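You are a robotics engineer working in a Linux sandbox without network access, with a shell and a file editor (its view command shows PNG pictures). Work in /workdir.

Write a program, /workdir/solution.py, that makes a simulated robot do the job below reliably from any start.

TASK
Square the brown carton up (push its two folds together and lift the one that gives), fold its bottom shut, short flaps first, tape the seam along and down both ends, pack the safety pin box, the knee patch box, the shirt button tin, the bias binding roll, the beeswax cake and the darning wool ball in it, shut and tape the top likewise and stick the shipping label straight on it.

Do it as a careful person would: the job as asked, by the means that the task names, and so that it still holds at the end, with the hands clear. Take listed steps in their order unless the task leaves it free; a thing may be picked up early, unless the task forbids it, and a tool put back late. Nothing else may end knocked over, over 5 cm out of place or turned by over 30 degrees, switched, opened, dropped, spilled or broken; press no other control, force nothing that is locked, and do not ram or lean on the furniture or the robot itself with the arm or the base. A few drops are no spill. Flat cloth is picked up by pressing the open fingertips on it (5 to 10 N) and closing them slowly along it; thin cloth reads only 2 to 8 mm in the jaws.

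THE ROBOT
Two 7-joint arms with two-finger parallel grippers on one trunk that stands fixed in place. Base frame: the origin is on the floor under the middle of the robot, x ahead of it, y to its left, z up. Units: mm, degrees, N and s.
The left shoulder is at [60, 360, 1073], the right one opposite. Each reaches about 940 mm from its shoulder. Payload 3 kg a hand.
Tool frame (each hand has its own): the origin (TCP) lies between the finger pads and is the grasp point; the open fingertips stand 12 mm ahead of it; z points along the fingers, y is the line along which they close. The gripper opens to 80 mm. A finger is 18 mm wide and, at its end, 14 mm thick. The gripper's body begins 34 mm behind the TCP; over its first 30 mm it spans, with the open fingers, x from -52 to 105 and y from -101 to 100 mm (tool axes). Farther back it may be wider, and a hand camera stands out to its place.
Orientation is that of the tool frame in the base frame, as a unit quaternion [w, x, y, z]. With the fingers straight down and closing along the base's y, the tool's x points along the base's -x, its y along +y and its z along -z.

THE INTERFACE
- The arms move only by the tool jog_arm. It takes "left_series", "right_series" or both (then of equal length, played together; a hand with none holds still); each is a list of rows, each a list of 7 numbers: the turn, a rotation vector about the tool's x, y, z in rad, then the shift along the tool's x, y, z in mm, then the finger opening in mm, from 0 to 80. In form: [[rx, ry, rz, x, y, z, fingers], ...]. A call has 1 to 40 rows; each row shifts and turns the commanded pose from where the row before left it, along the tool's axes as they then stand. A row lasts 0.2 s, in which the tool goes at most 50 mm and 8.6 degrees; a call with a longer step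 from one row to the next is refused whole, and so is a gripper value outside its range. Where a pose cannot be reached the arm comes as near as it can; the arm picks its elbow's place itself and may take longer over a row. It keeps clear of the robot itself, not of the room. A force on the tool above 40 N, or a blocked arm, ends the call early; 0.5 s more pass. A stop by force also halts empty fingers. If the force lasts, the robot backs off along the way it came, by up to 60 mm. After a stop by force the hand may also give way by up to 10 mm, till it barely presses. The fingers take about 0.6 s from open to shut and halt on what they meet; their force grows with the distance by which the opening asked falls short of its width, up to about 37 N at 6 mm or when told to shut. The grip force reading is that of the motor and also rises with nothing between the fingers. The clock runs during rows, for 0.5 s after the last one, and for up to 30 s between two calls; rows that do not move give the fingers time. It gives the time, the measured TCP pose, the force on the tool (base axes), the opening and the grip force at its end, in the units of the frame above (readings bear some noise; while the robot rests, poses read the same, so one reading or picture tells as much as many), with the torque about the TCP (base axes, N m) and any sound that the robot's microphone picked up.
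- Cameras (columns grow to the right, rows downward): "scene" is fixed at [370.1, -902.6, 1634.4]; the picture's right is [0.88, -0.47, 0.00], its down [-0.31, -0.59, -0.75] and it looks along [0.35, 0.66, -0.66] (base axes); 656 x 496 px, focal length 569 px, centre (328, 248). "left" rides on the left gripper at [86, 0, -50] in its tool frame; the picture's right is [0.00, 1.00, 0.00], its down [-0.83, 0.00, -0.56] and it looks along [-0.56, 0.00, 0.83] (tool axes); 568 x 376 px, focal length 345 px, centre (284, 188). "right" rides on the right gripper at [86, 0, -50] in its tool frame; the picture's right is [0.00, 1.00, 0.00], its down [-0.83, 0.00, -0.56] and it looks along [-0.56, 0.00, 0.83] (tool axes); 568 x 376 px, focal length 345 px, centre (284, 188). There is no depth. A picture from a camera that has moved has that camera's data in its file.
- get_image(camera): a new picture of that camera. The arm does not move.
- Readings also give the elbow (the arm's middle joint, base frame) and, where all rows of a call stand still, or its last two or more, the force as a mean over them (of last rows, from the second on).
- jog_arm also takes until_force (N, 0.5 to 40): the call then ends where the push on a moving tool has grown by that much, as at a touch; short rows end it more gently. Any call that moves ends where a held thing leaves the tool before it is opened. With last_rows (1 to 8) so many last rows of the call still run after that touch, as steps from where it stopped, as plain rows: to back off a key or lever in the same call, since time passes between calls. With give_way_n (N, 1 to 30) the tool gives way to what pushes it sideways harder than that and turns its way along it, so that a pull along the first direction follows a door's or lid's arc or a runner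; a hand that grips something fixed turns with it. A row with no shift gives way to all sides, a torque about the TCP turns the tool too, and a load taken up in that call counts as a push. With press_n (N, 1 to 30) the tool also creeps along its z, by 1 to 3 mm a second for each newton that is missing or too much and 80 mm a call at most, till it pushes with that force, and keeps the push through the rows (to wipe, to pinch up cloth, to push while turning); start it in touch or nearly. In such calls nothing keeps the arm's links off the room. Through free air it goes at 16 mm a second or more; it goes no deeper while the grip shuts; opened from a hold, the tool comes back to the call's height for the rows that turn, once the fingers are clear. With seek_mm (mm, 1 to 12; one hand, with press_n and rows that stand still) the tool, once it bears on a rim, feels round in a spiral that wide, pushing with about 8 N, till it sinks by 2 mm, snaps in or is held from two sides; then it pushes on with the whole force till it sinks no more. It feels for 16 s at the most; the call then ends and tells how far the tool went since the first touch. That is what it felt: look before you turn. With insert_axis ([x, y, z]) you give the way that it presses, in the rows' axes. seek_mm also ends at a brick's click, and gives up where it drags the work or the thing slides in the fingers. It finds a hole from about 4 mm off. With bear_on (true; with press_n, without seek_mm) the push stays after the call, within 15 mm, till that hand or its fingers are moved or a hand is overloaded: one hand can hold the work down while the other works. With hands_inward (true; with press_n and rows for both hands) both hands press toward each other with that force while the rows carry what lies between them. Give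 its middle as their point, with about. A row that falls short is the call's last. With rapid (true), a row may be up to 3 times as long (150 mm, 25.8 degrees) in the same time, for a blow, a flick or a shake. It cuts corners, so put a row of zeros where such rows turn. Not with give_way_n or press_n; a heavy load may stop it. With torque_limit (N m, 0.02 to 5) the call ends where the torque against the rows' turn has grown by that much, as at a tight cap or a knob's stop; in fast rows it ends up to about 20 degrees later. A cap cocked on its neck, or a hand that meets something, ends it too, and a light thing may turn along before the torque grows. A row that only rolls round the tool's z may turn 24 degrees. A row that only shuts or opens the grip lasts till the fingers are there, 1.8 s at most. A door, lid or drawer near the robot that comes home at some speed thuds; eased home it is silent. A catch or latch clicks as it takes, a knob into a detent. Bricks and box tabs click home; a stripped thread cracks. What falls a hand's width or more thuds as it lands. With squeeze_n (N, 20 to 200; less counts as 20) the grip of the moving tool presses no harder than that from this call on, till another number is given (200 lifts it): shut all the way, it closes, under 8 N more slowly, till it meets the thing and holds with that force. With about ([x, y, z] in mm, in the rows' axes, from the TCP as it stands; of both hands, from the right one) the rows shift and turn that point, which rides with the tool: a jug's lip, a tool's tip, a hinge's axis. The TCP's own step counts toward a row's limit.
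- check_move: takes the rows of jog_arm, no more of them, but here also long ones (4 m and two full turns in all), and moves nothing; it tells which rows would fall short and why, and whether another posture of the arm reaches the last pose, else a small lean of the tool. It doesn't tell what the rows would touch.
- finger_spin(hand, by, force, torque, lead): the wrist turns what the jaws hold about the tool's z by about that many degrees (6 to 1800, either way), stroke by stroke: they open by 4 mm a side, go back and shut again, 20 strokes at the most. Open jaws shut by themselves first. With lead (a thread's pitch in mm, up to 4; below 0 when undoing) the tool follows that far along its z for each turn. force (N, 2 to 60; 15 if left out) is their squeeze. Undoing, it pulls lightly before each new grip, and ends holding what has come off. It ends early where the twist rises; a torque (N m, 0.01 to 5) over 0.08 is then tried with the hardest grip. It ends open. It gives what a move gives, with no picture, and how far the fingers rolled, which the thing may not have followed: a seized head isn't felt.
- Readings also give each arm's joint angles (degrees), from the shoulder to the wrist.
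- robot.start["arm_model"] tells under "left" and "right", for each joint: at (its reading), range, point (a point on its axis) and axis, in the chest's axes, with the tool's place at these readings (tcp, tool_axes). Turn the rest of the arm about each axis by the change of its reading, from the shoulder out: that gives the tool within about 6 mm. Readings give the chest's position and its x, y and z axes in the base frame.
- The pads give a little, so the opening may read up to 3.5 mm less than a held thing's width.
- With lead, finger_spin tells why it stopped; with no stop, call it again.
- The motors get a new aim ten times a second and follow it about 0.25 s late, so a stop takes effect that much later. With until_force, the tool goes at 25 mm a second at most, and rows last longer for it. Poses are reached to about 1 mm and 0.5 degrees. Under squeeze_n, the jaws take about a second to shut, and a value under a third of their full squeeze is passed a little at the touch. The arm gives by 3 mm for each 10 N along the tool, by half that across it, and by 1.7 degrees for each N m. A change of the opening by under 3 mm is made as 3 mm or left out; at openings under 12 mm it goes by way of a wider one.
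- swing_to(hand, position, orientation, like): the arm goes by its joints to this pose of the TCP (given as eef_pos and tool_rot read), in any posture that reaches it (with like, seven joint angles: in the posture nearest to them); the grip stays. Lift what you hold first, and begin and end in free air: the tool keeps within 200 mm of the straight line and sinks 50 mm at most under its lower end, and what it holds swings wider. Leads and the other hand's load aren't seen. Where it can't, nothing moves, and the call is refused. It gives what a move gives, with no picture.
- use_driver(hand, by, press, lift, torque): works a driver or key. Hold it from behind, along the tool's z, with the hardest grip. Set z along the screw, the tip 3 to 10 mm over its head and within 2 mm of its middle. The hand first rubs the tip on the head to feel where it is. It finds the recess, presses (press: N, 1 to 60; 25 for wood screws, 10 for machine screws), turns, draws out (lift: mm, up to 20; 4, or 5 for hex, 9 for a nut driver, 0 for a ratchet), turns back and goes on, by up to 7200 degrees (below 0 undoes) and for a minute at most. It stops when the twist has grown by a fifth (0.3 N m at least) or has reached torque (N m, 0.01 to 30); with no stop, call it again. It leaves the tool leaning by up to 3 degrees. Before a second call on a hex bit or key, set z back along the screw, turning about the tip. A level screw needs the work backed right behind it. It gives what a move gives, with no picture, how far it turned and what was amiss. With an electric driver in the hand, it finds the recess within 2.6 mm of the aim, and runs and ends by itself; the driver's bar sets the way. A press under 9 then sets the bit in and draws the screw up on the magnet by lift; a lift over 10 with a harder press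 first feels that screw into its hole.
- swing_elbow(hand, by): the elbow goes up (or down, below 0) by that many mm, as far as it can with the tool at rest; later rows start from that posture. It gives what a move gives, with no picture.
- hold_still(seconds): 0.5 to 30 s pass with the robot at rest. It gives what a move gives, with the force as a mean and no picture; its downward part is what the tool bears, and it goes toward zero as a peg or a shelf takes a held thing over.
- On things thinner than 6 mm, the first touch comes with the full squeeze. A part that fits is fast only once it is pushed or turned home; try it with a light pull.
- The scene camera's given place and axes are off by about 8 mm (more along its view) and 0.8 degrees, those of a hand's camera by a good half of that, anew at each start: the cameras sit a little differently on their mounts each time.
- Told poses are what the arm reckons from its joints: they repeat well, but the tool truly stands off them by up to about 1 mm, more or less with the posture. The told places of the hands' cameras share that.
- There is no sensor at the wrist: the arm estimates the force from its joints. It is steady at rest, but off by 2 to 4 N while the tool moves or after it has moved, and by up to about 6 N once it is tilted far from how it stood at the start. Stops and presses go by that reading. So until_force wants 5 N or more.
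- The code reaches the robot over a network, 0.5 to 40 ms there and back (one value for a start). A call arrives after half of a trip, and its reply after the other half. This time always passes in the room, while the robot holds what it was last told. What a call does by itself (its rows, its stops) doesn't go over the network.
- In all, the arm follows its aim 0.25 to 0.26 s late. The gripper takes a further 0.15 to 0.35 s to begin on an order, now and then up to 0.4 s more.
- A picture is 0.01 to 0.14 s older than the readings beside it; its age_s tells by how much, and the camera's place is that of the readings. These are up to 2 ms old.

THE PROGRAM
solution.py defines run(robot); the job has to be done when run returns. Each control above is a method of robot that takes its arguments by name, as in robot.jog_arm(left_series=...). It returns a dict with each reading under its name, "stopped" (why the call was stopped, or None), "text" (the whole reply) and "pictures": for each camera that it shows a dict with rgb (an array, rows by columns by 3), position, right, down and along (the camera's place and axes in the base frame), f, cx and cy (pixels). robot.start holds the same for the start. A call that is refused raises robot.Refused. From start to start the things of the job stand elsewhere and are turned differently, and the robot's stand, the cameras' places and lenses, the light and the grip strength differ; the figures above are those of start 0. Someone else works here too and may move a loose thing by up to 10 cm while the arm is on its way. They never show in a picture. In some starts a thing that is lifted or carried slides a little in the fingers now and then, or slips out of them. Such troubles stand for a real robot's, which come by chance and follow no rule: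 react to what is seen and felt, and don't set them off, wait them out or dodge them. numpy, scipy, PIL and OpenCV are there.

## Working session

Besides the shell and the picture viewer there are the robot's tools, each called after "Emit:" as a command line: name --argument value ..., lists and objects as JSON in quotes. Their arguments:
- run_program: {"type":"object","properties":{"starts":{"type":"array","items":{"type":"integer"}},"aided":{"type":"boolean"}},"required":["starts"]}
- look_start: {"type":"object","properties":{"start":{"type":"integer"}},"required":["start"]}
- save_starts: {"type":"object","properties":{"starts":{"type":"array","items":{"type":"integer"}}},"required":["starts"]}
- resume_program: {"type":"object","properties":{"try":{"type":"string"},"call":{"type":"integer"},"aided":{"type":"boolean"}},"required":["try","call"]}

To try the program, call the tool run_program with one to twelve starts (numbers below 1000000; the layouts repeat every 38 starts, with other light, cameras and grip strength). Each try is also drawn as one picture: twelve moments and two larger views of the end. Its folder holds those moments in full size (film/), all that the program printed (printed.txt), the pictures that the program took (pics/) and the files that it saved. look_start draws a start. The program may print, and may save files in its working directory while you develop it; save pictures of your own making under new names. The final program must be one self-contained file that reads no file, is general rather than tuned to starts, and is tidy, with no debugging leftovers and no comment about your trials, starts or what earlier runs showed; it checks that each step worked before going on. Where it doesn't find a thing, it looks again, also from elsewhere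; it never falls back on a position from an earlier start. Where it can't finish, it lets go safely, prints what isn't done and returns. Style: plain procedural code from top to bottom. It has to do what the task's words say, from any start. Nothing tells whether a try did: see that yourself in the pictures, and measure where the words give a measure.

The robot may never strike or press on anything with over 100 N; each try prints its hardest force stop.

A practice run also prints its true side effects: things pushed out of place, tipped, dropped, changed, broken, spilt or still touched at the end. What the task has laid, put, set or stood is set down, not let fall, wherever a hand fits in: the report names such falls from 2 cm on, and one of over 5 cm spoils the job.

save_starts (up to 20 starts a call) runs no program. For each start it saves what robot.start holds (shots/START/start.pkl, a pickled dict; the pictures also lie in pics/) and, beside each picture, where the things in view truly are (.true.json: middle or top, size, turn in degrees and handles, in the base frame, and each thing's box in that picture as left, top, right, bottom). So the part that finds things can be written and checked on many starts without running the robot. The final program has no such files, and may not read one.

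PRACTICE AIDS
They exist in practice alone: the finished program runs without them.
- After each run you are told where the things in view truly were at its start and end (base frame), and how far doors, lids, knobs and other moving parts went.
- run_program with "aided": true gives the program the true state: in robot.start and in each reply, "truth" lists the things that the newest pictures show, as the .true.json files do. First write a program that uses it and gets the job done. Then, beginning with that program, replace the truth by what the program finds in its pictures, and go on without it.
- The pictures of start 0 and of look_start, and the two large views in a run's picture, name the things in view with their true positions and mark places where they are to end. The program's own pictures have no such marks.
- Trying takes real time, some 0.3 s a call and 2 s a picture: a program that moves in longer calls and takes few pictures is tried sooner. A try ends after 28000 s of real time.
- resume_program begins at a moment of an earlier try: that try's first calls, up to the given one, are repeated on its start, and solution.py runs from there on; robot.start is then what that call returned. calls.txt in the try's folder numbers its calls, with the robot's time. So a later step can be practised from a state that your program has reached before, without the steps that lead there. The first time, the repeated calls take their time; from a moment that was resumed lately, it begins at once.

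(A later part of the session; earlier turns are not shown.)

```bash
cd /workdir; ls; wc -l src/*.py; cat src/a_core.py
```

```text
__pycache__
b.sh
crop.sh
dev
ex.sh
l.sh
lg.sh
mk.sh
pics
runs
shots
solution.py
src
src_v1
start0
two.sh
  315 src/a_core.py
  213 src/b_vision.py
  141 src/c_find.py
  743 src/d_job.py
    3 src/dev_cfg.py
   55 src/dev_log.py
   30 src/dev_run.py
   19 src/dev_survey.py
 1519 total
"""Squares a flat carton up, shuts and tapes its bottom, packs it, shuts and tapes its top and labels it.

Units are mm, degrees and N. A pose is (position, rotation matrix) in the base frame, a waypoint is a pose
with an optional finger opening, and a place is (x, y, yaw) of a thing on the bench.
"""
import contextlib
import itertools
import math

import cv2
import numpy as np
from scipy import ndimage
from scipy.optimize import least_squares
from scipy.spatial.transform import Rotation

X, Y, Z = np.eye(3)
HANDS = ("left", "right")
SIDE = {"left": 1, "right": -1}
SHOULDER = {hand: np.array([60.0, 360 * SIDE[hand], 1073]) for hand in HANDS}

BENCH = 880.0
TRAY_FLOOR = BENCH + 5
LABEL_LEVEL = BENCH + 75
BOTTOM_HINGE, BOTTOM = BENCH + 163.5, BENCH + 168     # short flaps' creases and the shut face, bottom up
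TOP_HINGE, TOP = BENCH + 91.5, BENCH + 95             # the same, upright

# Points and directions in the tool frame
TIP = np.array([0.0, 0.0, 12.0])
TIP_EDGE = np.array([-9.0, 0.0, 12.0])                # the fingertips' edge away from the camera
ROLLER = np.array([-185.5, -31.5, 14.5])              # the held tape gun's roller
HAND_BODY = np.array([(x, y, z) for x, ys in ((-18, 101), (18, 101), (-52, 20), (105, 14)) for y in (-ys, 0, ys) for z in (-40, -170)])
CAMERA_AT = np.array([86.0, 0.0, -50.0])
CAMERA_ALONG = np.array([-0.563, 0.0, 0.8265])

ROUND = range(0, 360, 10)
ITEMS = {   # grips: the directions, in the item's axes, along which the fingers may lie, and its width between them
    "safety pin box": dict(height=22, stack=1, grips=[(0, 44), (90, 62), (180, 44), (270, 62)]),
    "knee patch box": dict(height=26, stack=-1, grips=[(0, 48), (90, 66), (180, 48), (270, 66)]),
    "shirt button tin": dict(height=24, stack=1, grips=[(yaw, 50) for yaw in ROUND]),
    "bias binding roll": dict(height=28, stack=-1, grips=[(yaw, 50) for yaw in ROUND]),
    "beeswax cake": dict(height=22, stack=-1, grips=[(yaw, 42) for yaw in range(30, 360, 60)]),
    "darning wool ball": dict(height=32, stack=1, grips=[(yaw, 52) for yaw in ROUND]),
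}

CELL = 4                                              # the map of the bench that pictures are laid on
MAP_X, MAP_Y = np.arange(300, 1040, CELL), np.arange(-800, 720, CELL)

state = {}


class Trouble(Exception):
    """A step did not work."""


class Miss(Trouble):
    """The fingers missed or lost a thing; the step can be tried again."""


def need(condition, otherwise, kind=Trouble):
    if not condition:
        raise kind(otherwise)


# ---------------------------------------------------------------- geometry

def sin(degrees):
    return math.sin(math.radians(degrees))


def cos(degrees):
    return math.cos(math.radians(degrees))


def vec(*numbers):
    return np.array(numbers, float)


def unit(v):
    return v / np.linalg.norm(v)


def heading(yaw):
    return vec(cos(yaw), sin(yaw), 0)


def yaw_of(v):
    return math.degrees(math.atan2(v[1], v[0]))


def wrap(angle, period=360):
    return (angle + period / 2) % period - period / 2


def turn(axis, degrees):
    return Rotation.from_rotvec(unit(axis) * math.radians(degrees)).as_matrix()


def spot(place, x, y, z):
    """The point at x, y in a place's own axes, at height z."""
    return vec(place[0], place[1], z) + heading(place[2]) * x + heading(place[2] + 90) * y


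def sides(place):
    """A place's x and y axes. A carton's x runs across it, away from the robot, and its y along it, to the left."""
    return heading(place[2]), heading(place[2] + 90)


def axes(z, x):
    """The tool's orientation with these z and x axes."""
    return np.column_stack([x, np.cross(z, x), z])


def lean(toward, degrees, camera=-1):
    """Fingers down and leaning toward a level direction, the camera on that side (1) or on the other (-1)."""
    return axes(toward * sin(degrees) - Z * cos(degrees), camera * (toward * cos(degrees) + Z * sin(degrees)))


def put(local, point, R, *opening):
    """The waypoint that puts a point of the tool frame at a point of the room."""
    return (point - R @ np.asarray(local, float), R, *opening)


def shifted(waypoint, by):
    return (waypoint[0] + by, *waypoint[1:])


def at_height(waypoint, z):
    return shifted(waypoint, Z * (z - waypoint[0][2]))


# ---------------------------------------------------------------- moving the arms

def begin(robot):
    state.clear()
    state.update(robot=robot, reading=robot.start, chest=np.array(robot.start["chest position"], float))
    state["model"] = {hand: {key: np.array(value, float) for key, value in robot.start["arm_model"][hand].items()}
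                      for hand in HANDS}
    state["aim"] = {hand: pose(hand) for hand in HANDS}
    state["opening"] = {hand: 80.0 for hand in HANDS}
    state["mount"] = {hand: np.zeros(6) for hand in HANDS}
    state.update(edge=0, flaps=np.zeros(4), sounds="", shear=0, taped=None, unpacked=list(ITEMS), level={1: BENCH + 3.5, -1: BENCH + 3.5})


def pose(hand):
    w, x, y, z = state["reading"][hand + "_tool_rot"]
    return np.array(state["reading"][hand + "_eef_pos"], float), Rotation.from_quat([x, y, z, w]).as_matrix()


def aim(hand):
    return state["aim"][hand]


def force(hand):
    return np.array(state["reading"][hand + "_ft_force"], float)


def gap(hand):
    return state["reading"][hand + "_finger_gap"]


def joints(hand):
    return np.array(state["reading"][hand + "_joint angles"], float)


def heard(sound):
    return sound in state["sounds"]


def row_steps(ways, mm, deg, starts):
    """Cuts the hands' ways into rows of at most mm and deg, keeping the hands in step from waypoint to waypoint."""
    steps = {hand: [(*starts[hand][:2], state["opening"][hand])] for hand in ways}
    for i in range(max(map(len, ways.values()))):
        legs, count = {}, 1
        for hand, way in ways.items():
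            p, R, opening = steps[hand][-1]
            goal = way[min(i, len(way) - 1)]
            spin = Rotation.from_matrix(R.T @ goal[1]).as_rotvec()
            legs[hand] = p, R, goal[0] - p, spin, goal[2] if len(goal) > 2 else opening
            count = max(count, math.ceil(np.linalg.norm(goal[0] - p) / mm), math.ceil(np.degrees(np.linalg.norm(spin)) / deg))
        for hand, (p, R, shift, spin, opening) in legs.items():
            steps[hand] += [(p + shift * k / count, R @ Rotation.from_rotvec(spin * k / count).as_matrix(), opening)
                            for k in range(1, count + 1)]
    return steps


def took(reading):
    """Keeps the reading after a move. Returns False where until_force ended the move early."""
    state["reading"], stopped = reading, reading["stopped"]
    state["sounds"] += "".join(line for line in reading["text"].splitlines() if line.startswith("heard"))
    if stopped:
        state["aim"] = {hand: pose(hand) for hand in HANDS}
        need("left the tool" not in stopped, "a thing slipped out of the fingers", Miss)
        need("as was asked" in stopped, "a move was stopped: " + stopped)
    return not stopped


def move(left=None, right=None, mm=35.0, deg=7.0, **options):
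    """Moves the hands through lists of waypoints. Returns False where until_force ended the move early."""
    steps = row_steps({hand: way for hand, way in zip(HANDS, (left, right)) if way}, mm, deg, state["aim"])
    state["sounds"] = ""
    for first in range(1, len(next(iter(steps.values()))), 40):
        series = {}
        for hand, way in steps.items():
            part = [aim(hand)] + way[first:first + 40]
            series[hand + "_series"] = [
                [float(v) for v in (*Rotation.from_matrix(a[1].T @ b[1]).as_rotvec(), *(a[1].T @ (b[0] - a[0])), b[2])]
                for a, b in zip(part, part[1:])]
            state["aim"][hand], state["opening"][hand] = part[-1][:2], part[-1][2]
        if not took(state["robot"].jog_arm(**series, **options)):
            return False
        for hand in steps:
            if hand + " hand out of reach" in state["reading"]["text"]:
                shortfall, state["aim"][hand] = np.linalg.norm(aim(hand)[0] - pose(hand)[0]), pose(hand)
                need(shortfall < 12, "a pose was out of reach")
    return True


def fingers(hand, opening, **options):
    move(**{hand: [(*aim(hand), opening)] * (4 if opening else 1)}, **options)


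def arm_shape(hand, angles, goal):
    """How far the tool is from a pose at these joint angles, how each joint changes that, and the elbow's inward swing."""
    model = state["model"][hand]
    turns = Rotation.from_rotvec(model["axis"] * np.radians(angles - model["at"])[:, None]).as_matrix()
    R, shift, points, spindles = np.eye(3), state["chest"], [], []
    for joint_turn, point, axis in zip(turns, model["point"], model["axis"]):
        points.append(R @ point + shift)
        spindles.append(R @ axis)
        R = R @ joint_turn
        shift = points[-1] - R @ point
    tcp, points, spindles = R @ model["tcp"] + shift, np.array(points), np.array(spindles)
    miss = np.r_[tcp - goal[0], 200 * Rotation.from_matrix(R @ model["tool_axes"].T @ goal[1].T).as_rotvec()]
    slope = np.radians(np.hstack([np.cross(spindles, tcp - points), 200 * spindles]).T)
    reach, upper_arm = unit(points[5] - points[1]), points[3] - points[1]
    up = unit(Z - reach * reach[2])
    return miss, slope, math.degrees(math.atan2(SIDE[hand] * upper_arm @ np.cross(reach, up), upper_arm @ up))


def postures(hand, goal, elbow):
    """Sets of joint angles that reach a pose with the elbow near that swing."""
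    low, high = state["model"][hand]["range"].T

    def misses(angles):
        miss, _, swung = arm_shape(hand, angles, goal)
        return np.r_[miss, wrap(swung - elbow) / 20, (angles - (low + high) / 2) / 500]

    bearing = yaw_of(goal[0] - 200 * goal[1][:, 2] - SHOULDER[hand]) * -SIDE[hand]
    found = []
    for twist, roll in itertools.product((-100, 0, 100), (-130, 40)):
        seed = np.clip(vec(bearing, 15, 0, 95, twist, 70, roll), low + 9, high - 9)
        fit = least_squares(misses, seed, bounds=(low + 8, high - 8), ftol=1e-4, max_nfev=40)
        mirrored = np.r_[wrap(fit.x[0] + 180), -fit.x[1], wrap(fit.x[2] + 180), fit.x[3:]]
        for angles in (fit.x, mirrored):
            if np.linalg.norm(fit.fun[:6]) < 2 and all(np.abs(angles - other).max() > 5 for other in found):
                found.append(angles)
    return found


def comfort(hand, angles, way, elbow):
    """How well a posture suits a way: joints that stay clear of their stops, an elbow that ends near its swing."""
    low, high = state["model"][hand]["range"].T
    room, travel = 25, np.abs(angles - joints(hand))[:3].max()
    for goal in row_steps({hand: way}, 25, 6, {hand: way[0]})[hand]:
        for _ in range(2):
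            miss, slope, swung = arm_shape(hand, angles, goal)
            angles = angles - slope.T @ np.linalg.solve(slope @ slope.T + 0.02 * np.eye(6), miss)
        room = min(room, *(angles - low), *(high - angles), 30 - 3 * np.linalg.norm(miss))
    return room - abs(wrap(swung - elbow)) / 4 - travel / 30


def swing_straight(hand, goal, then=(), elbow=0, allowed=lambda angles: True):
    """Takes a hand to a pose by its joints, in a posture that suits the way it then has to go. Returns whether it could."""
    choices = []
    for change in (0, 25, -25, 50, -50):
        choices += [(comfort(hand, angles, [goal, *then], elbow), list(angles))
                    for angles in filter(allowed, postures(hand, goal, elbow + change))]
        if choices and max(choices)[0] > 12:
            break
    need(choices, "no posture reaches a pose")
    x, y, z, w = Rotation.from_matrix(goal[1]).as_quat()
    for _, angles in sorted(choices, reverse=True)[:4]:
        try:
            reading = state["robot"].swing_to(hand=hand, position=goal[0].tolist(), orientation=[w, x, y, z], like=angles)
        except state["robot"].Refused:
            continue
        state["aim"][hand] = goal[:2]
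        return took(reading)
    return False


def swing(hand, goal, *how):
    """Swings a hand through free air to a pose, if need be by way of a pose higher up."""
    if not swing_straight(hand, goal, *how):
        higher = at_height(((aim(hand)[0] + goal[0] + SHOULDER[hand] + X * 450) / 3, lean(X, 0)), 1230)
        need(swing_straight(hand, higher) and swing_straight(hand, goal, *how), "the arm found no way to a pose")


def park(hand):
    swing(hand, (vec(420, 430 * SIDE[hand], 1230), lean(X, 0)))


def back_off(hand):
    """Opens the fingers, draws them back and lifts the hand."""
    fingers(hand, min(max(gap(hand) + 12, 30), 80))
    p, R = aim(hand)
    if p[2] < 1150:
        back = p - R[:, 2] * 60
        move(**{hand: [(back, R), at_height((back - unit(back - SHOULDER[hand]) * 40, R), 1160)]}, mm=20)


def viewpoint(target, distance, R):
    """The pose with this orientation from which the hand's camera looks straight at a point."""
    return put(CAMERA_AT + CAMERA_ALONG * distance, target, R)
```

```bash
cd /workdir; sed -n 1,420p src/d_job.py
```

```text
# ---------------------------------------------------------------- squaring the carton up

def clearance(points, place, low, high):
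    """How far the nearest of the points lies outside a rectangle given in a place's axes."""
    local = (points - place[:2]) @ np.array(sides(place))[:, :2].T
    return np.maximum(low - local, local - high).max(axis=1).min()


def outline(parts, place):
    """Points all round the footprints of a thing's parts."""
    hulls = [cv2.convexHull(part[:, :2].astype(np.float32))[:, 0] for part in placed(parts, place)]
    return np.vstack([np.linspace(hull, np.roll(hull, 1, axis=0), 120 // len(hull)).reshape(-1, 2) for hull in hulls])


def obstacles():
    """The outlines of the tape gun and of the tray."""
    return outline([GUN_ROLL, GUN_ROLLER, GUN_HANDLE], state["tape gun"]), outline(THINGS["tray"][1], state["tray"])


def working_place():
    """Where the carton stands between the tray and the tape gun while it is worked on."""
    gun, tray = obstacles()
    best_y = max(gun[:, 1].max() + 255, -10)
    places = [vec(x, y, np.interp(y, (-110, 50), (-4, 10))) for x in max(state["edge"] + 82, 600) + np.arange(0, 50, 10)
              for y in best_y - np.arange(0, 200, 5)]
    return max((place for place in places if clearance(tray, place, vec(-80, -115), vec(80, 115)) > 16),
               key=lambda place: place[1] - place[0])


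def flap_room(points, box):
    """How far the points stay from the upright carton's splayed flaps, seen from above."""
    return min(clearance(points, box, -half, half) for half in (vec(155, 112), vec(78, 172)))


def packing_place(work):
    """Where the carton stands, turned across the left arm and well away from the items, while it is packed."""
    gun, tray = obstacles()
    items = np.array([state[name][:2] for name in ITEMS])

    def merit(place):
        room = min(clearance(things, place, vec(-105, -115), vec(105, 115)) for things in (gun, tray))
        return 10 * min(room, 16) + min(flap_room(items, place), 115) + place[1] / 10 + 2 * min(place[1] + 110, 0)

    return max((vec(max(state["edge"] + 65, 600), y, 55) for y in work[1] - np.arange(0, 200, 5)), key=merit)


def roomy_way(flat):
    """The places through which to slide the flat carton so that a hand fits in beside each fold; none if it lies well."""
    gun, tray = obstacles()

    def free(place):
        return clearance(np.vstack([gun, tray]), place, vec(-121, -185), vec(121, 185))

    def merit(place):
        room = min(free(place) - 4, clearance(gun, place, vec(-105, -223), vec(105, 0)),
                   clearance(tray, place, vec(-36, 0), vec(36, 218)))
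        stretch = max(0, np.linalg.norm(spot(place, 0, 185, 1073) - SHOULDER["left"]) - 740) + max(0, 600 - place[0])
        return min(room, 14) + 2 * min(room, 4) - abs(place[0] - home) / 20 - abs(place[2]) / 6 - stretch

    home = max(state["edge"] + 125, 660)
    goal = max((vec(x, y, yaw) for x in np.arange(state["edge"] + 100, 760, 20) for y in range(-260, 120, 5)
                for yaw in range(-30, 31, 5)), key=merit)
    if merit(flat) > merit(goal) - 5:
        return []
    ways = [[flat, vec(*pivot, flat[2]), vec(*pivot, goal[2]), goal]
            for pivot in (goal[:2], flat[:2], *(goal[:2] + (dx, dy) for dx in (0, -40, 40) for dy in range(-80, 81, 20)))]
    return max(ways, key=lambda way: min(8, *(free(place) for leg in zip(way, way[1:]) for place in np.linspace(*leg, 10)[1:])))


def slide_flat(way):
    """Presses the open fingertips on the flat carton and moves it over the bench."""
    def on_card(place, height):
        return put(TIP, spot(place, 0, 0, BENCH + 7 + height), lean(heading(place[2] - (way[0][2] + way[-1][2]) / 2), 0), 80)

    swing("right", on_card(way[0], 170), [on_card(place, 0) for place in way])
    move(right=[on_card(way[0], 30)])
    if not move(right=[on_card(way[0], 6)], mm=5, until_force=8):
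        return move(right=[on_card(way[0], 170)])
    move(right=[on_card(way[0], -4)], mm=5)
    move(right=[on_card(place, -4) for place in way[1:]], mm=12, deg=5)
    move(right=[on_card(way[-1], 15), on_card(way[-1], 170)], mm=25)


def make_room(flat):
    for _ in range(3):
        way = roomy_way(flat)
        if way:
            slide_flat(way)
            flat = find_flat(way[-1])
        if not way or np.abs(flat - way[-1]).max() < 5:
            break
    return flat


def at_fixed_fold(flat, inward, height, degrees=8):
    return put(TIP_EDGE, spot(flat, 0, 185 - inward, BENCH + height), lean(-sides(flat)[1], degrees), 40)


def at_giving_fold(flat, inward, height):
    return put(TIP_EDGE, spot(flat, 0, inward - 185, BENCH + height), lean(sides(flat)[1], -6), 40)


def push_folds(flat):
    """Pushes the folds together, lifts the one that gives until the walls stand square, and eases off."""
    def opened(angle, squeeze=0):
        slide = np.interp(angle, (30, 75), (0, 120))
        return (at_fixed_fold(flat, slide, np.interp(angle, (30, 45), (2.8, 9)), np.interp(angle, (45, 80), (8, 28))),
                at_giving_fold(flat, 148 - 150 * cos(angle) - slide + squeeze, 150 * sin(angle) - 7))

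    move([at_fixed_fold(flat, -12, 40)], [at_giving_fold(flat, -12, 40)])
    move([at_fixed_fold(flat, -10, 2.8)], [at_giving_fold(flat, -10, 1)], mm=12)
    move([at_fixed_fold(flat, 2.5, 2.8)], [at_giving_fold(flat, 2.5, 1), at_giving_fold(flat, 2.5, 10.5)], mm=3)
    move([at_fixed_fold(flat, 9, 2.8)], [at_giving_fold(flat, 10, 10.5)], mm=2)
    move(*zip(opened(10, 8), opened(15, 4), opened(20, 1)), mm=4)
    move(*zip(*[opened(angle) for angle in (*range(25, 90, 5), *range(90, 39, -5))]), mm=10)
    move([opened(40)[0]], [opened(40, -25)[1]], mm=4)
    move([at_fixed_fold(flat, -15, 50), at_fixed_fold(flat, -15, 200)], [at_giving_fold(flat, -30, 130), at_giving_fold(flat, -30, 220)])


def square_up():
    """Opens the flat carton into a lying sleeve."""
    for _ in range(4):
        flat = make_room(state["box"])
        swing("right", at_giving_fold(flat, -15, 170))
        swing("left", at_fixed_fold(flat, -15, 170))
        state["box"], *_, share = fit_carton(flat, "flat", [photo(hand) for hand in HANDS])
        if share > 0.7 and np.abs(state["box"] - flat).max() < 8:
            push_folds(state["box"])
            if find_carton("lying", [photo(hand) for hand in HANDS]) and state["shear"] > 24:
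                return
        park("left")
        state["box"] = find_flat(flat)
    raise Trouble("the carton did not open")


def flap_grip(place, tilt):
    """The right hand's orientation for a long flap that points at the robot, dipped by tilt."""
    across, along = sides(place)
    return axes(across * cos(tilt) - Z * sin(tilt), -along)


def pinch(hand, what):
    fingers(hand, 0, squeeze_n=200)
    need(1.5 < gap(hand) < 7, f"the fingers did not get {what}", Miss)


def stand_on_end(again):
    """Takes the lying sleeve by its upper bottom flap and stands it at the working place, bottom up."""
    if again:
        look_at_carton("lying")
    flat, shear, box = state["box"], state["shear"], state["work"]
    across = sides(flat)[0]
    flap = spot(flat, -109, 75 - 75 * cos(shear), BENCH + 5 + 150 * sin(shear))
    end = spot(box, 154 * sin(shear) - 66, -75 * cos(shear), BENCH + 231)
    park("left")
    way = [(flap - across * 45 + Z * 20, flap_grip(flat, 32), 60), (flap + Z * 3, flap_grip(flat, 32)),
           (flap + Z * 60 + across * 10, flap_grip(flat, 45)), (flap + Z * 150 + across * 50, flap_grip(flat, 70)),
           (end + Z * 70, flap_grip(box, 95)), (end + Z * 20, flap_grip(box, 95))]
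    swing("right", (flap - across * 50 + Z * 150, flap_grip(flat, 50)), way)
    move(right=way[:1])
    move(right=way[1:2], mm=10)
    pinch("right", "the bottom flap")
    move(right=way[2:], mm=15, deg=4)
    move(right=[(end, flap_grip(box, 95))], mm=5)
    fingers("right", 30)
    move(right=[(end + Z * 100, flap_grip(box, 90))])
    state["box"] = box


def on_near_flap(box, z, height=0.0):
    """The left hand's pose for pinching the long flap on the robot's side."""
    return spot(box, -77, 15, z + 64 + height), lean(-sides(box)[1], 0)


def take_near_flap(box, hinge):
    swing("left", on_near_flap(box, hinge, 100))
    move(left=[(*on_near_flap(box, hinge, 40), 44 if hinge == BOTTOM_HINGE else 64)])
    move(left=[on_near_flap(box, hinge)], mm=12)
    pinch("left", "the long flap")


def push_square(box, shear):
    """Swings the standing sleeve's right wall round to a right angle while the left hand holds the near wall."""
    across, along = sides(box)

    def at_wall(angle, off, height=55, degrees=0):
        wall = across * sin(angle) - along * cos(angle)
        outside = np.cross(wall, Z)
        return put(TIP, spot(box, -75, -110, BOTTOM_HINGE + height) + wall * 75 + outside * off, lean(-outside, degrees), 60)

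    swing("right", at_wall(shear, 45, 150))
    move(right=[at_wall(shear, 45), at_wall(shear, 25)])
    move(right=[at_wall(angle, 12) for angle in np.linspace(shear + 4, 90, 10)] + [at_wall(90, 10, 52, 30)], mm=8)


# ---------------------------------------------------------------- folding flaps

def on_flap(hinge, inward, angle, radius, R, opening, finger=TIP, card=3.5):
    """Fingertips against the outside of a flap that leans inward by an angle."""
    outside = Z * sin(angle) - inward * cos(angle)
    touch = hinge + (inward * sin(angle) + Z * cos(angle)) * radius + outside * (card + 9 * abs(R[:, 0] @ outside))
    return put(finger, touch, R, opening)


def behind_flap(hinge, inward, angle, radius, opening):
    """Leaning fingers outside a flap; one that is bent far out rests its edge on them."""
    if angle >= -35:
        return on_flap(hinge, inward, angle, radius, lean(inward, 35), opening)
    edge = hinge + (inward * sin(angle) + Z * cos(angle)) * 75 + (Z * sin(angle) - inward * cos(angle)) * 3.5
    return put((-9, 0, radius - 63), edge, lean(inward, 35), opening)


def astride_flap(hinge, inward, angle, radius, R):
    """Open fingers on both sides of a flap, the outer one pushing it inward with its pad."""
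    finger = TIP - R.T @ inward * 40
    if angle >= 0:
        return on_flap(hinge, inward, angle, radius, R, 80, finger)
    return put(finger - vec(0, 0, 15), hinge + inward * (75 * sin(angle) - 3.5) + Z * 75 * cos(angle), R, 80)


def bear_down(hand, newtons):
    """Lowers a hand until it presses with that force."""
    for _ in range(14):
        missing = newtons - force(hand)[2]
        if missing < 1.5:
            return
        move(**{hand: [shifted(aim(hand), -Z * min(missing / 3.5, 4))]})
    raise Trouble("the hand found nothing to hold down")


def pressing_seam(box, z, opening):
    """The left hand with a fingertip on each long flap."""
    return put(TIP, spot(box, -7, 70, z), lean(-sides(box)[1], 20), opening)


def fold_shut(box, hinge, splay):
    """Folds the short flaps and then the long ones. The left hand begins on the near flap and ends holding the seam down."""
    across, along = sides(box)

    def at(a, b, h):
        return spot(box, b, a, hinge + h)

    def on_right_flap(a, h):
        return put(TIP, at(a, 0, h), lean(along, 47), 60)

    def on_near_end(angle, back=0):
        fold = turn(along, angle)
        return at(0, -75.25, 4) + fold @ (Z * 56 - along * (97 + back) - across * 1.75), fold @ lean(along, 70)

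    def on_far_flap(angle, a=0):
        return astride_flap(at(a, 75.25, 4), -across, angle, 60, lean(-along, 24))

    move(right=[behind_flap(at(-110, 0, 0), along, angle, 55, 60) for angle in range(-splay, 6, 5)]
         + [on_right_flap(-95, 48), on_right_flap(-91, 30), on_right_flap(-88, 9)], mm=6)
    fingers("left", 30)
    way = [astride_flap(at(110, 42, 0), -along, angle, 60 + max(0, angle) / 10, lean(-across, 5))
           for angle in (-splay - 10, *range(-splay, 91, 5))]
    move(left=[at_height(aim("left"), hinge + 115), at_height(way[0], hinge + 115), way[0]])
    move(left=way[1:], mm=6)

    move(right=[on_right_flap(-100, 20), on_right_flap(-150, 40)], mm=10)
    move(right=[(*on_near_end(-8, 45), 50), on_near_end(-8)], mm=15)
    pinch("right", "the near long flap")
    move(right=[on_near_end(angle) for angle in range(-5, 61, 5)], mm=8, deg=5)
    move(left=[(at(50, 30, 105), turn(across, -15) @ aim("left")[1])], mm=15)
    move(left=[at_height(on_far_flap(-20), hinge + 108), on_far_flap(-20)])
    move(left=[on_far_flap(angle) for angle in (*range(-10, 51, 10), 60)] + [on_far_flap(60, 70), pressing_seam(box, hinge + 41, 52)], mm=7)
    fingers("right", 14)
    move(right=[on_near_end(60, 50), (at(-300, -50, 170), lean(along, 20), 80)], mm=20)
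    move(left=[pressing_seam(box, hinge + 18, 40), pressing_seam(box, hinge + 4, 36)], mm=4)
    bear_down("left", 14)


def splay_flaps(box, outward, reach, hinge, degrees):
    """Bends a pair of opposite flaps far outward, so that they stay out of the way."""
    def inside(hand, angle):
        out = outward * SIDE[hand]
        R = lean(-out, np.interp(angle, (60, 120), (20, 0)))
        return on_flap(spot(box, 0, 0, hinge) + out * reach, out, angle, 58, R, 40, card=0)

    for hand in ("right", "left"):
        swing(hand, at_height(inside(hand, -10), 1130), [inside(hand, -10), inside(hand, degrees)], -15)
    move(*[[at_height(inside(hand, -10), 1075), inside(hand, -10)] for hand in HANDS], mm=18)
    angles = [*range(0, degrees, 10), *range(degrees, degrees // 2 - 11, -10)]
    move(*[[inside(hand, angle) for angle in angles] for hand in HANDS], mm=8, deg=4)
    move(*[[at_height(aim(hand), 1130)] for hand in HANDS])


def raise_long_flaps(box):
    """Bends the splayed long flaps back until they stand nearly upright."""
    def outside(hand, angle, off=0):
        out = sides(box)[0] * SIDE[hand]
        return shifted(behind_flap(spot(box, 0, 0, TOP_HINGE + 4) + out * 75.25, -out, angle, 60, 40), out * off)

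    for hand in ("right", "left"):
        swing(hand, at_height(outside(hand, -80, 25), 1100))
    move(*[[outside(hand, -80, 25)] for hand in HANDS], mm=20)
    move(*[[outside(hand, angle) for angle in (*range(-80, 20, 10), *range(20, -31, -10))] for hand in HANDS], mm=9)
    move(*[[at_height(aim(hand), 1130)] for hand in HANDS])


# ---------------------------------------------------------------- turning the carton

def drag_round(box, goal, lift):
    """Turns the upright carton on the bench by its near long flap, which the left hand then still holds."""
    park("right")
    take_near_flap(box, TOP_HINGE)
    try:
        move(left=[on_near_flap(place, TOP_HINGE, lift) for place in np.linspace(box, goal, 9)] + [on_near_flap(goal, TOP_HINGE)],
             mm=10, deg=4)
    finally:
        p, R = aim("left")
        yaw = yaw_of(R[:, 0]) - 90
        state["box"] = vec(*spot((*p[:2], yaw), 77, -15, 0)[:2], wrap(yaw))


def tip_over(box, goal):
    """Clamps the taped carton between both hands and lays it on its side, the open end toward the robot."""
    def on_end(hand, place, roll, off, b, z):
        out = sides(place)[1] * SIDE[hand]
        return put(TIP, spot(place, b, 0, z) + out * (113.5 + off), turn(sides(place)[1], roll) @ axes(-out, -Z), 30)

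    def both(*stages, **options):
        move(*[[on_end(hand, *stage) for stage in stages] for hand in HANDS], **options)

    for hand in ("right", "left"):
        swing(hand, on_end(hand, box, 125, 40, -48, 1150), [on_end(hand, box, 125, 0, -48, 1016), on_end(hand, goal, 215, 0, 69, 1007)], -10)
    both((box, 125, 40, -48, 1100), (box, 125, 20, -48, 1016))
    both((box, 125, -7, -48, 1016), mm=3)
    both((box, 125, -7, -48, 1066), mm=10)
    both(*[(box + (goal - box) * k, 125 + 90 * k, -7, 117 * k - 48, 1066) for k in np.linspace(0, 1, 10)[1:]], deg=5)
    both((goal, 215, -7, 69, 1007), mm=8)
    both((goal, 215, 20, 69, 1007), mm=5)
    both((goal, 215, 40, 69, 1150))
    state["box"] = vec(*spot(goal, 54, 0, 0)[:2], goal[2])


def set_upright(side, box):
    """Takes the carton that lies on its side by the upper long flap and stands it at the working place."""
    across = sides(side)[0]
    flap, end = spot(side, -100, 0, BENCH + 155.5), spot(box, 77, 0, BENCH + 149)
    park("left")
    way = [(flap - across * 60, flap_grip(side, 0), 50), (flap, flap_grip(side, 0)),
           (flap + Z * 40 + across * 20, flap_grip(side, 10)), (flap + Z * 70 + across * 70, flap_grip(side, 45)),
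           (end + Z * 32, flap_grip(box, 93))]
    swing("right", (flap - across * 70 + Z * 110, flap_grip(side, 35)), way)
    move(right=way[:1])
    move(right=way[1:2], mm=12)
    pinch("right", "the top flap")
    move(right=way[2:], mm=15, deg=4)
    move(right=[(end, flap_grip(box, 90))], mm=5)
    fingers("right", 30)
    move(right=[(end + Z * 45, flap_grip(box, 90)), (end + Z * 100 - across * 60, flap_grip(box, 90))])
    state["box"] = box


# ---------------------------------------------------------------- taping

GUN_CARRIED = (vec(600, -430, 1250), axes(heading(-45), Z))


def on_handle(gun, height=0.0):
    return spot(gun, -45, -18, BENCH + 43.5 + height), lean(heading(gun[2]), 0)


def take_gun():
    for _ in range(6):
        swing("right", on_handle(state["tape gun"], 190), [on_handle(state["tape gun"])])
        if has_moved("tape gun", "right"):
            continue
        gun = state["tape gun"]
        move(right=[(*on_handle(gun, 70), 40), on_handle(gun, 35)])
        if move(right=[on_handle(gun)], mm=5, until_force=8):
            fingers("right", 0, squeeze_n=200)
            if 18 < gap("right") < 26:
                state.setdefault("gun's home", gun)
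                return move(right=[on_handle(gun, 30), on_handle(gun, 220)], mm=35)
            fingers("right", 50)
        move(right=[on_handle(gun, 190)])
    raise Trouble("the fingers did not get the tape gun")


def put_gun_back():
    home = state["gun's home"]
    move(right=[GUN_CARRIED, on_handle(home, 220), on_handle(home, 60)], mm=48, deg=8)
    move(right=[on_handle(home, 12), on_handle(home, 5), on_handle(home)], mm=20)
    fingers("right", 50)
    state["tape gun"] = state.pop("gun's home")
    move(right=[on_handle(home, 250)])


def crossing(box, top):
    """The left hand's way over the right arm, down to where it holds the carton against the roller's push."""
    return [(vec(705, 450, top + 205), lean(X, 21)), (spot(box, 10, 250, top + 222), lean(X, 3)),
            (spot(box, 10, 50, top + 170), lean(X, 8)),
            *[put(TIP_EDGE, spot(box, 0, 15, top + h), lean(sides(box)[0], 0), 20) for h in (70, 20, 1)]]


def run_tape(box, top):
    """Runs the tape up the right wall, along the seam and down the left wall. The left hand begins on the seam."""
    across, along = sides(box)
    offset = -10 * along

    def roller(a, h, pitch):
        return put(ROLLER, spot(box, 0, a, top + h) + offset, axes(across, along * cos(pitch) + Z * sin(pitch)))

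    def press(stage, inward, newtons, stiffness):
        """Shifts the rest of the way until the roller presses that hard at this stage."""
        for _ in range(14):
            move(right=[roller(*stage)], mm=4)
            missing = newtons + (force("right") - unloaded) @ inward
            if abs(missing) < 1 + stiffness / 4:
                return
            offset[:] += inward * np.clip(missing / stiffness, -4, 4)
        raise Trouble("the tape gun's roller did not find the carton")

    move(right=[GUN_CARRIED, roller(-185, 40, 76)], mm=48, deg=8)
    move(right=[roller(-160, 0, 79), roller(-145, -48, 81), roller(-130, -48, 81)], mm=25)
```

```bash
cd /workdir; sed -n 420,745p src/d_job.py
```

```text
    move(right=[roller(-160, 0, 79), roller(-145, -48, 81), roller(-130, -48, 81)], mm=25)
    unloaded = force("right")
    press((-119, -48, 81), along, 6, 1.3)
    move(right=[roller(-119, 0, 81)] + [roller(-110.5 - 9 * cos(t), 2.5 + 9 * sin(t), 81) for t in (30, 60, 90)], mm=5)
    need(heard("rip"), "the tape did not take on the right wall")
    press((-98, 11.5, 81), -Z, 9, 4)
    move(right=[roller(-80, 11.5, 80)], mm=5)

    over = crossing(box, top)
    move(left=[shifted(aim("left"), Z * 20), shifted(aim("left"), Z * 50), (over[0][0], aim("left")[1])], mm=48)
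    swing("left", over[0], over[1:], -45, lambda angles: angles[1] > 0)
    move(right=[roller(-60, 11, 70), roller(0, 9.5, 55), roller(100, 8, 35)], mm=10)
    need(heard("rip"), "the tape did not run along the seam")
    move(right=[roller(106, 7, 0)], deg=5)

    move(left=over[1:-1], mm=45)
    move(left=over[-1:], mm=5)
    bear_down("left", 15)
    offset += along * offset[2]
    move(right=[roller(111 + 13 * sin(t), 10 * cos(t) - 2, 0) for t in (20, 45, 70, 90)], mm=3)
    for stage in ((120, -6, 2), (119.5, -28, 11), (119, -52, 20)):
        press(stage, -along, 7, 3)
    move(right=[roller(130, -52, 20)], mm=4)
    state["taped"] = top
    move(left=over[-2::-1], mm=45)
    move(right=[roller(130, -52, 47), roller(160, -30, 47), roller(165, 70, 47)], mm=15, deg=4)
    need(heard("snap"), "the tape was not cut")
    move(right=[roller(0, 70, 55), roller(-170, 70, 70)], mm=48)


def after_dropping_gun(box, top):
    """Clears the way for the right hand to look for the gun, and keeps the seam shut while it is not yet taped."""
    p, R = aim("right")
    state["tape gun"] = vec(*(p - R[:, 0] * 45)[:2], yaw_of(-R[:, 0] - R[:, 2] * R[2, 0]))
    on_seam = aim("left")[0][2] < top + 25 and aim("left")[0][1] > aim("right")[0][1]
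    if aim("left")[0][1] < 300 and not on_seam:
        move(left=crossing(box, top)[-2::-1], mm=45)
    move(right=[(*at_height(aim("right"), max(p[2], top + 150)), 50), GUN_CARRIED])
    if not on_seam and state["taped"] != top:
        swing("left", pressing_seam(box, top + 150, 36))
        move(left=[pressing_seam(box, top + 20, 36), pressing_seam(box, top, 36)], mm=20)
    if state["taped"] != top:
        bear_down("left", 14)


def tape_seam(box, top):
    for _ in range(5):
        try:
            take_gun()
            if state["taped"] != top:
                run_tape(box, top)
            return put_gun_back()
        except Miss:
            after_dropping_gun(box, top)
    raise Trouble("the tape gun keeps slipping out")


# ---------------------------------------------------------------- packing

def item_grip(name):
    """The direction, in the item's axes, and the lean with which the left hand takes an item, and its width that way."""
    place, grips = state[name], []
    others = np.vstack([outline(THINGS[other][1], state[other]) for other in state["unpacked"] if other != name] + [[0, 0]])
    for offset, width in ITEMS[name]["grips"]:
        span = vec(14, width / 2 + 26)
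        crowding = max(0, 3 - clearance(others, place + (0, 0, offset), -span, span))
        for degrees in (23, 26, 29, 32, 35):
            wrist = spot(place, 0, 0, TRAY_FLOOR + 20) - lean(heading(place[2] + offset), degrees)[:, 2] * 207
            excess = max(0, np.linalg.norm(wrist - SHOULDER["left"]) - 780)
            twist = wrap(place[2] + offset - yaw_of(wrist - SHOULDER["left"]))
            awkward = abs(twist) / 9 + 2 * max(0, 30 - abs(twist + 32))
            tcp, R, _ = on_item(name, (offset, degrees, width), 0)
            hitting = max(0, 12 - flap_room((tcp + HAND_BODY @ R.T)[:, :2], state["box"]))
            grips.append((excess + degrees + width / 2 + awkward + 6 * (crowding + hitting), offset, degrees, width))
    for _, *grip in sorted(grips):
        if all(postures("left", on_item(name, grip, height), 0) for height in (0, 190)):
            return grip
    raise Trouble(f"the {name} is out of reach")


def held_at(name):
    return min(ITEMS[name]["height"] - 1, 23)


def on_item(name, grip, height):
    offset, degrees, width = grip
    toward = heading(state[name][2] + offset)
    point = spot(state[name], 0, 0, TRAY_FLOOR + held_at(name) + height) - toward * max(0, height - 50) * 0.5
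    return point, lean(toward, degrees, 1), min(width + 20, 80)


def take_item(name):
    """Goes down over an item, looks whether it is still there, and grips it. Returns the grip."""
    for _ in range(6):
        grip = item_grip(name)
        swing("left", on_item(name, grip, 190), [on_item(name, grip, 0)])
        if has_moved(name, "left"):
            continue
        move(left=[on_item(name, grip, 50), on_item(name, grip, 30)])
        move(left=[on_item(name, grip, 0)], mm=5, until_force=8)
        if aim("left")[0][2] < on_item(name, grip, 6)[0][2] and still_there(name, "left"):
            fingers("left", 0, squeeze_n=20)
            if 0.55 < gap("left") / grip[2] < 1.2:
                return grip
            fingers("left", on_item(name, grip, 0)[2])
        move(left=[shifted(aim("left"), Z * 50), at_height(shifted(aim("left"), -X * 60), 1090)])
    raise Trouble(f"the fingers did not get the {name}")


def set_in_carton(name, grip):
    """Carries an item over and sets it down on one of two stacks, one on each side of the carton's middle line."""
    box, side = state["box"], ITEMS[name]["stack"]
    across, along = sides(box)
    rest = state["level"][side] + held_at(name)

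    def in_carton(z):
        return spot(box, 35 * side, 0, z) + along * max(0, z - 1065), lean(across * side, grip[1], 1)

    move(left=[on_item(name, grip, 50)[:2], on_item(name, grip, 200)[:2]], mm=35)
    swing("left", in_carton(1120), [in_carton(1065), in_carton(900)])
    move(left=[in_carton(1065), in_carton(rest + 16)], mm=30)
    move(left=[in_carton(rest - 1)], mm=5, until_force=6)
    need(gap("left") > grip[2] / 2, f"the {name} was lost on the way", Miss)
    fingers("left", min(grip[2] + 10, 80))
    move(left=[in_carton(1065), in_carton(1120)], mm=25)


def fell_in(name):
    """Looks for an item that slipped out. Returns whether it lies in the carton."""
    near = aim("left")[0]
    back_off("left")
    state[name] = search(name, "left", near, 300)
    return clearance(state[name][None, :2], state["box"], vec(-70, -105), vec(70, 105)) < 0


def pack_items(again):
    if again:
        look_at_carton("open")
    park("right")
    while state["unpacked"]:
        name = state["unpacked"][0]
        try:
            set_in_carton(name, take_item(name))
        except Miss:
            if not fell_in(name):
                raise
        state["level"][ITEMS[name]["stack"]] += ITEMS[name]["height"]
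        state["unpacked"].remove(name)


# ---------------------------------------------------------------- labelling

def label_grip(toward, tilt):
    """The pads dip by tilt along the label, and the fingers come in at a slant from its right."""
    return axes(toward * cos(tilt) - Z * sin(tilt), np.cross(Z, toward)) @ turn(Y, 35)


def take_label():
    """Pinches the label's overhanging end and peels it off the feeder."""
    swing("right", viewpoint(spot(state["label"], 0, 0, LABEL_LEVEL), 260, lean(heading(state["label"][2]), 20, 1)))
    has_moved("label", "right")
    label = state["label"]

    def at_end(inward, height, tilt=38):
        return spot(label, inward - 57, 0, LABEL_LEVEL + height), label_grip(heading(label[2]), tilt)

    swing("right", at_end(-30, 130, 50), [at_end(-25, 14), at_end(-10, 50, 30)])
    move(right=[(*at_end(-25, 14), 36)], mm=20)
    move(right=[at_end(6, 7)], mm=6)
    fingers("right", 0, squeeze_n=200)
    need(0.2 < gap("right") < 3, "the fingers did not get the label", Miss)
    move(right=[at_end(6, 20)], mm=4)
    move(right=[at_end(-10, 50, 30)], mm=6)
    move(right=[at_end(0, 200, 45)], mm=30)


def stick_label(box):
    """Lays the label along the top, holds its far end with the left hand, lets go and presses it on."""
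    along = sides(box)[1]

    def holding(a, h, tilt):
        return spot(box, 0, a, TOP + h), label_grip(along, tilt)

    def pressing(a, h):
        return put(TIP_EDGE, spot(box, 0, a, TOP + h), lean(-along, 25), 30)

    swing("right", holding(-60, 160, 35), [holding(-15, 85, 35), holding(-42, 34, 58)])
    move(right=[holding(-20, 120, 35)], mm=20)
    move(right=[holding(-15, 85, 35), holding(-30, 58, 45), holding(-42, 34, 58)], mm=6)
    swing("left", pressing(110, 170))
    move(left=[pressing(48, 60), pressing(48, 14)])
    move(left=[pressing(48, -1.5)], mm=3)
    fingers("right", 16)
    move(right=[holding(-75, 34, 58)], mm=4)
    move(right=[holding(-130, 60, 58), shifted(holding(-250, 170, 58), -sides(box)[0] * 80)], mm=20)
    move(left=[pressing(a, h) for a in (48, 20, -8, -32, -50) for h in (16, -1.5, 16)], mm=5)
    move(left=[pressing(0, 60), pressing(100, 200)])


# ---------------------------------------------------------------- the job

def find_things(again):
    state["box"] = survey()
    state["work"] = working_place()


def open_sleeve(again):
    square_up()


def fold_bottom(again):
    box = look_at_carton("sleeve")
    park("right")
    take_near_flap(box, BOTTOM_HINGE)
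    push_square(box, state["shear"])
    fold_shut(box, BOTTOM_HINGE, 5)
    state["shear"] = 90


def tape_bottom(again):
    tape_seam(look_at_carton("bottom up", ["right"]), BOTTOM)


def lay_on_side(again):
    tip_over(look_at_carton("bottom up"), state["work"])


def stand_upright(again):
    set_upright(look_at_carton("on its side"), vec(max(state["edge"] + 55, 600), *state["work"][1:]))


def splay_short_flaps(again):
    box = look_at_carton("open")
    splay_flaps(box, sides(box)[1], 110, TOP_HINGE, 100)
    state["flaps"][1::2] = -45


def turn_for_packing(again):
    drag_round(look_at_carton("open"), packing_place(state["work"]), 8)
    fingers("left", 30)
    move(left=[at_height(aim("left"), 1130)])


def splay_long_flaps(again):
    box = look_at_carton("open")
    splay_flaps(box, sides(box)[0], 75.25, TOP_HINGE + 4, 150)
    state["flaps"][::2] = -70
    look_at_carton("open")
    need(state["flaps"][::2].max() < -55, "the long flaps did not stay open", Miss)


def raise_flaps(again):
    raise_long_flaps(look_at_carton("open"))
    state["flaps"][::2] = -10


def fold_top(again):
    drag_round(look_at_carton("open"), state["work"], 1)
    box = look_at_carton("open", ["right"])
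    start = shifted(behind_flap(spot(box, 0, -110, TOP_HINGE), sides(box)[1], -60, 55, 60), -sides(box)[1] * 20)
    swing("right", at_height(start, 1130))
    move(right=[start])
    fold_shut(box, TOP_HINGE, 55)


def tape_top(again):
    tape_seam(look_at_carton("shut", ["right"]), TOP)


def label_top(again):
    box = look_at_carton("shut")
    park("left")
    take_label()
    stick_label(box)
    views = views_of_carton(HANDS, 50)
    face = placed([block(range(-30, 31, 5), range(-48, 49, 6), [TOP - BENCH])], box)[0]
    need(np.mean([read(view["masks"]["pale"], project(view, face)) for view in views]) > 0.6, "the label is not on the carton")
    for hand in HANDS:
        park(hand)


STEPS = [("finding the things", find_things), ("squaring the carton up", open_sleeve), ("standing it on end", stand_on_end),
         ("folding the bottom", fold_bottom), ("taping the bottom", tape_bottom), ("laying it on its side", lay_on_side),
         ("standing it upright", stand_upright), ("opening the short flaps", splay_short_flaps),
         ("turning it for packing", turn_for_packing), ("opening the long flaps", splay_long_flaps), ("packing", pack_items),
         ("raising the long flaps", raise_flaps), ("folding the top", fold_top), ("taping the top", tape_top),
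         ("labelling", label_top)]


def do(step):
    """Does a step, and begins it again where the fingers missed or lost their thing."""
    for tries in range(5):
        try:
            return step(again=tries > 0)
        except Miss as miss:
            print(f"Once more: {miss}.")
            for hand in HANDS:
                back_off(hand)
    raise Trouble("the fingers keep missing")


def let_go():
    """Sets down what the hands hold and takes them away."""
    for hand in HANDS:
        with contextlib.suppress(Trouble, state["robot"].Refused):
            if hand == "right" and "gun's home" in state and 18 < gap(hand) < 26:
                move(right=[shifted(aim(hand), Z * 30), at_height(aim(hand), 1250)], mm=20)
                put_gun_back()
            elif state["opening"][hand] == 0 and gap(hand) > 0.2:
                move(**{hand: [at_height(aim(hand), BENCH + 15)]}, mm=5, until_force=6)
        with contextlib.suppress(Trouble, state["robot"].Refused):
            back_off(hand)
            park(hand)


def run(robot):
    begin(robot)
    for done, (_, step) in enumerate(STEPS):
        try:
            do(step)
        except (Trouble, robot.Refused) as trouble:
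            print(f"Stopped: {trouble}. Not done: " + ", ".join(what for what, _ in STEPS[done:]) + ".")
            return let_go()
    print("The carton is packed, taped and labelled.")
```

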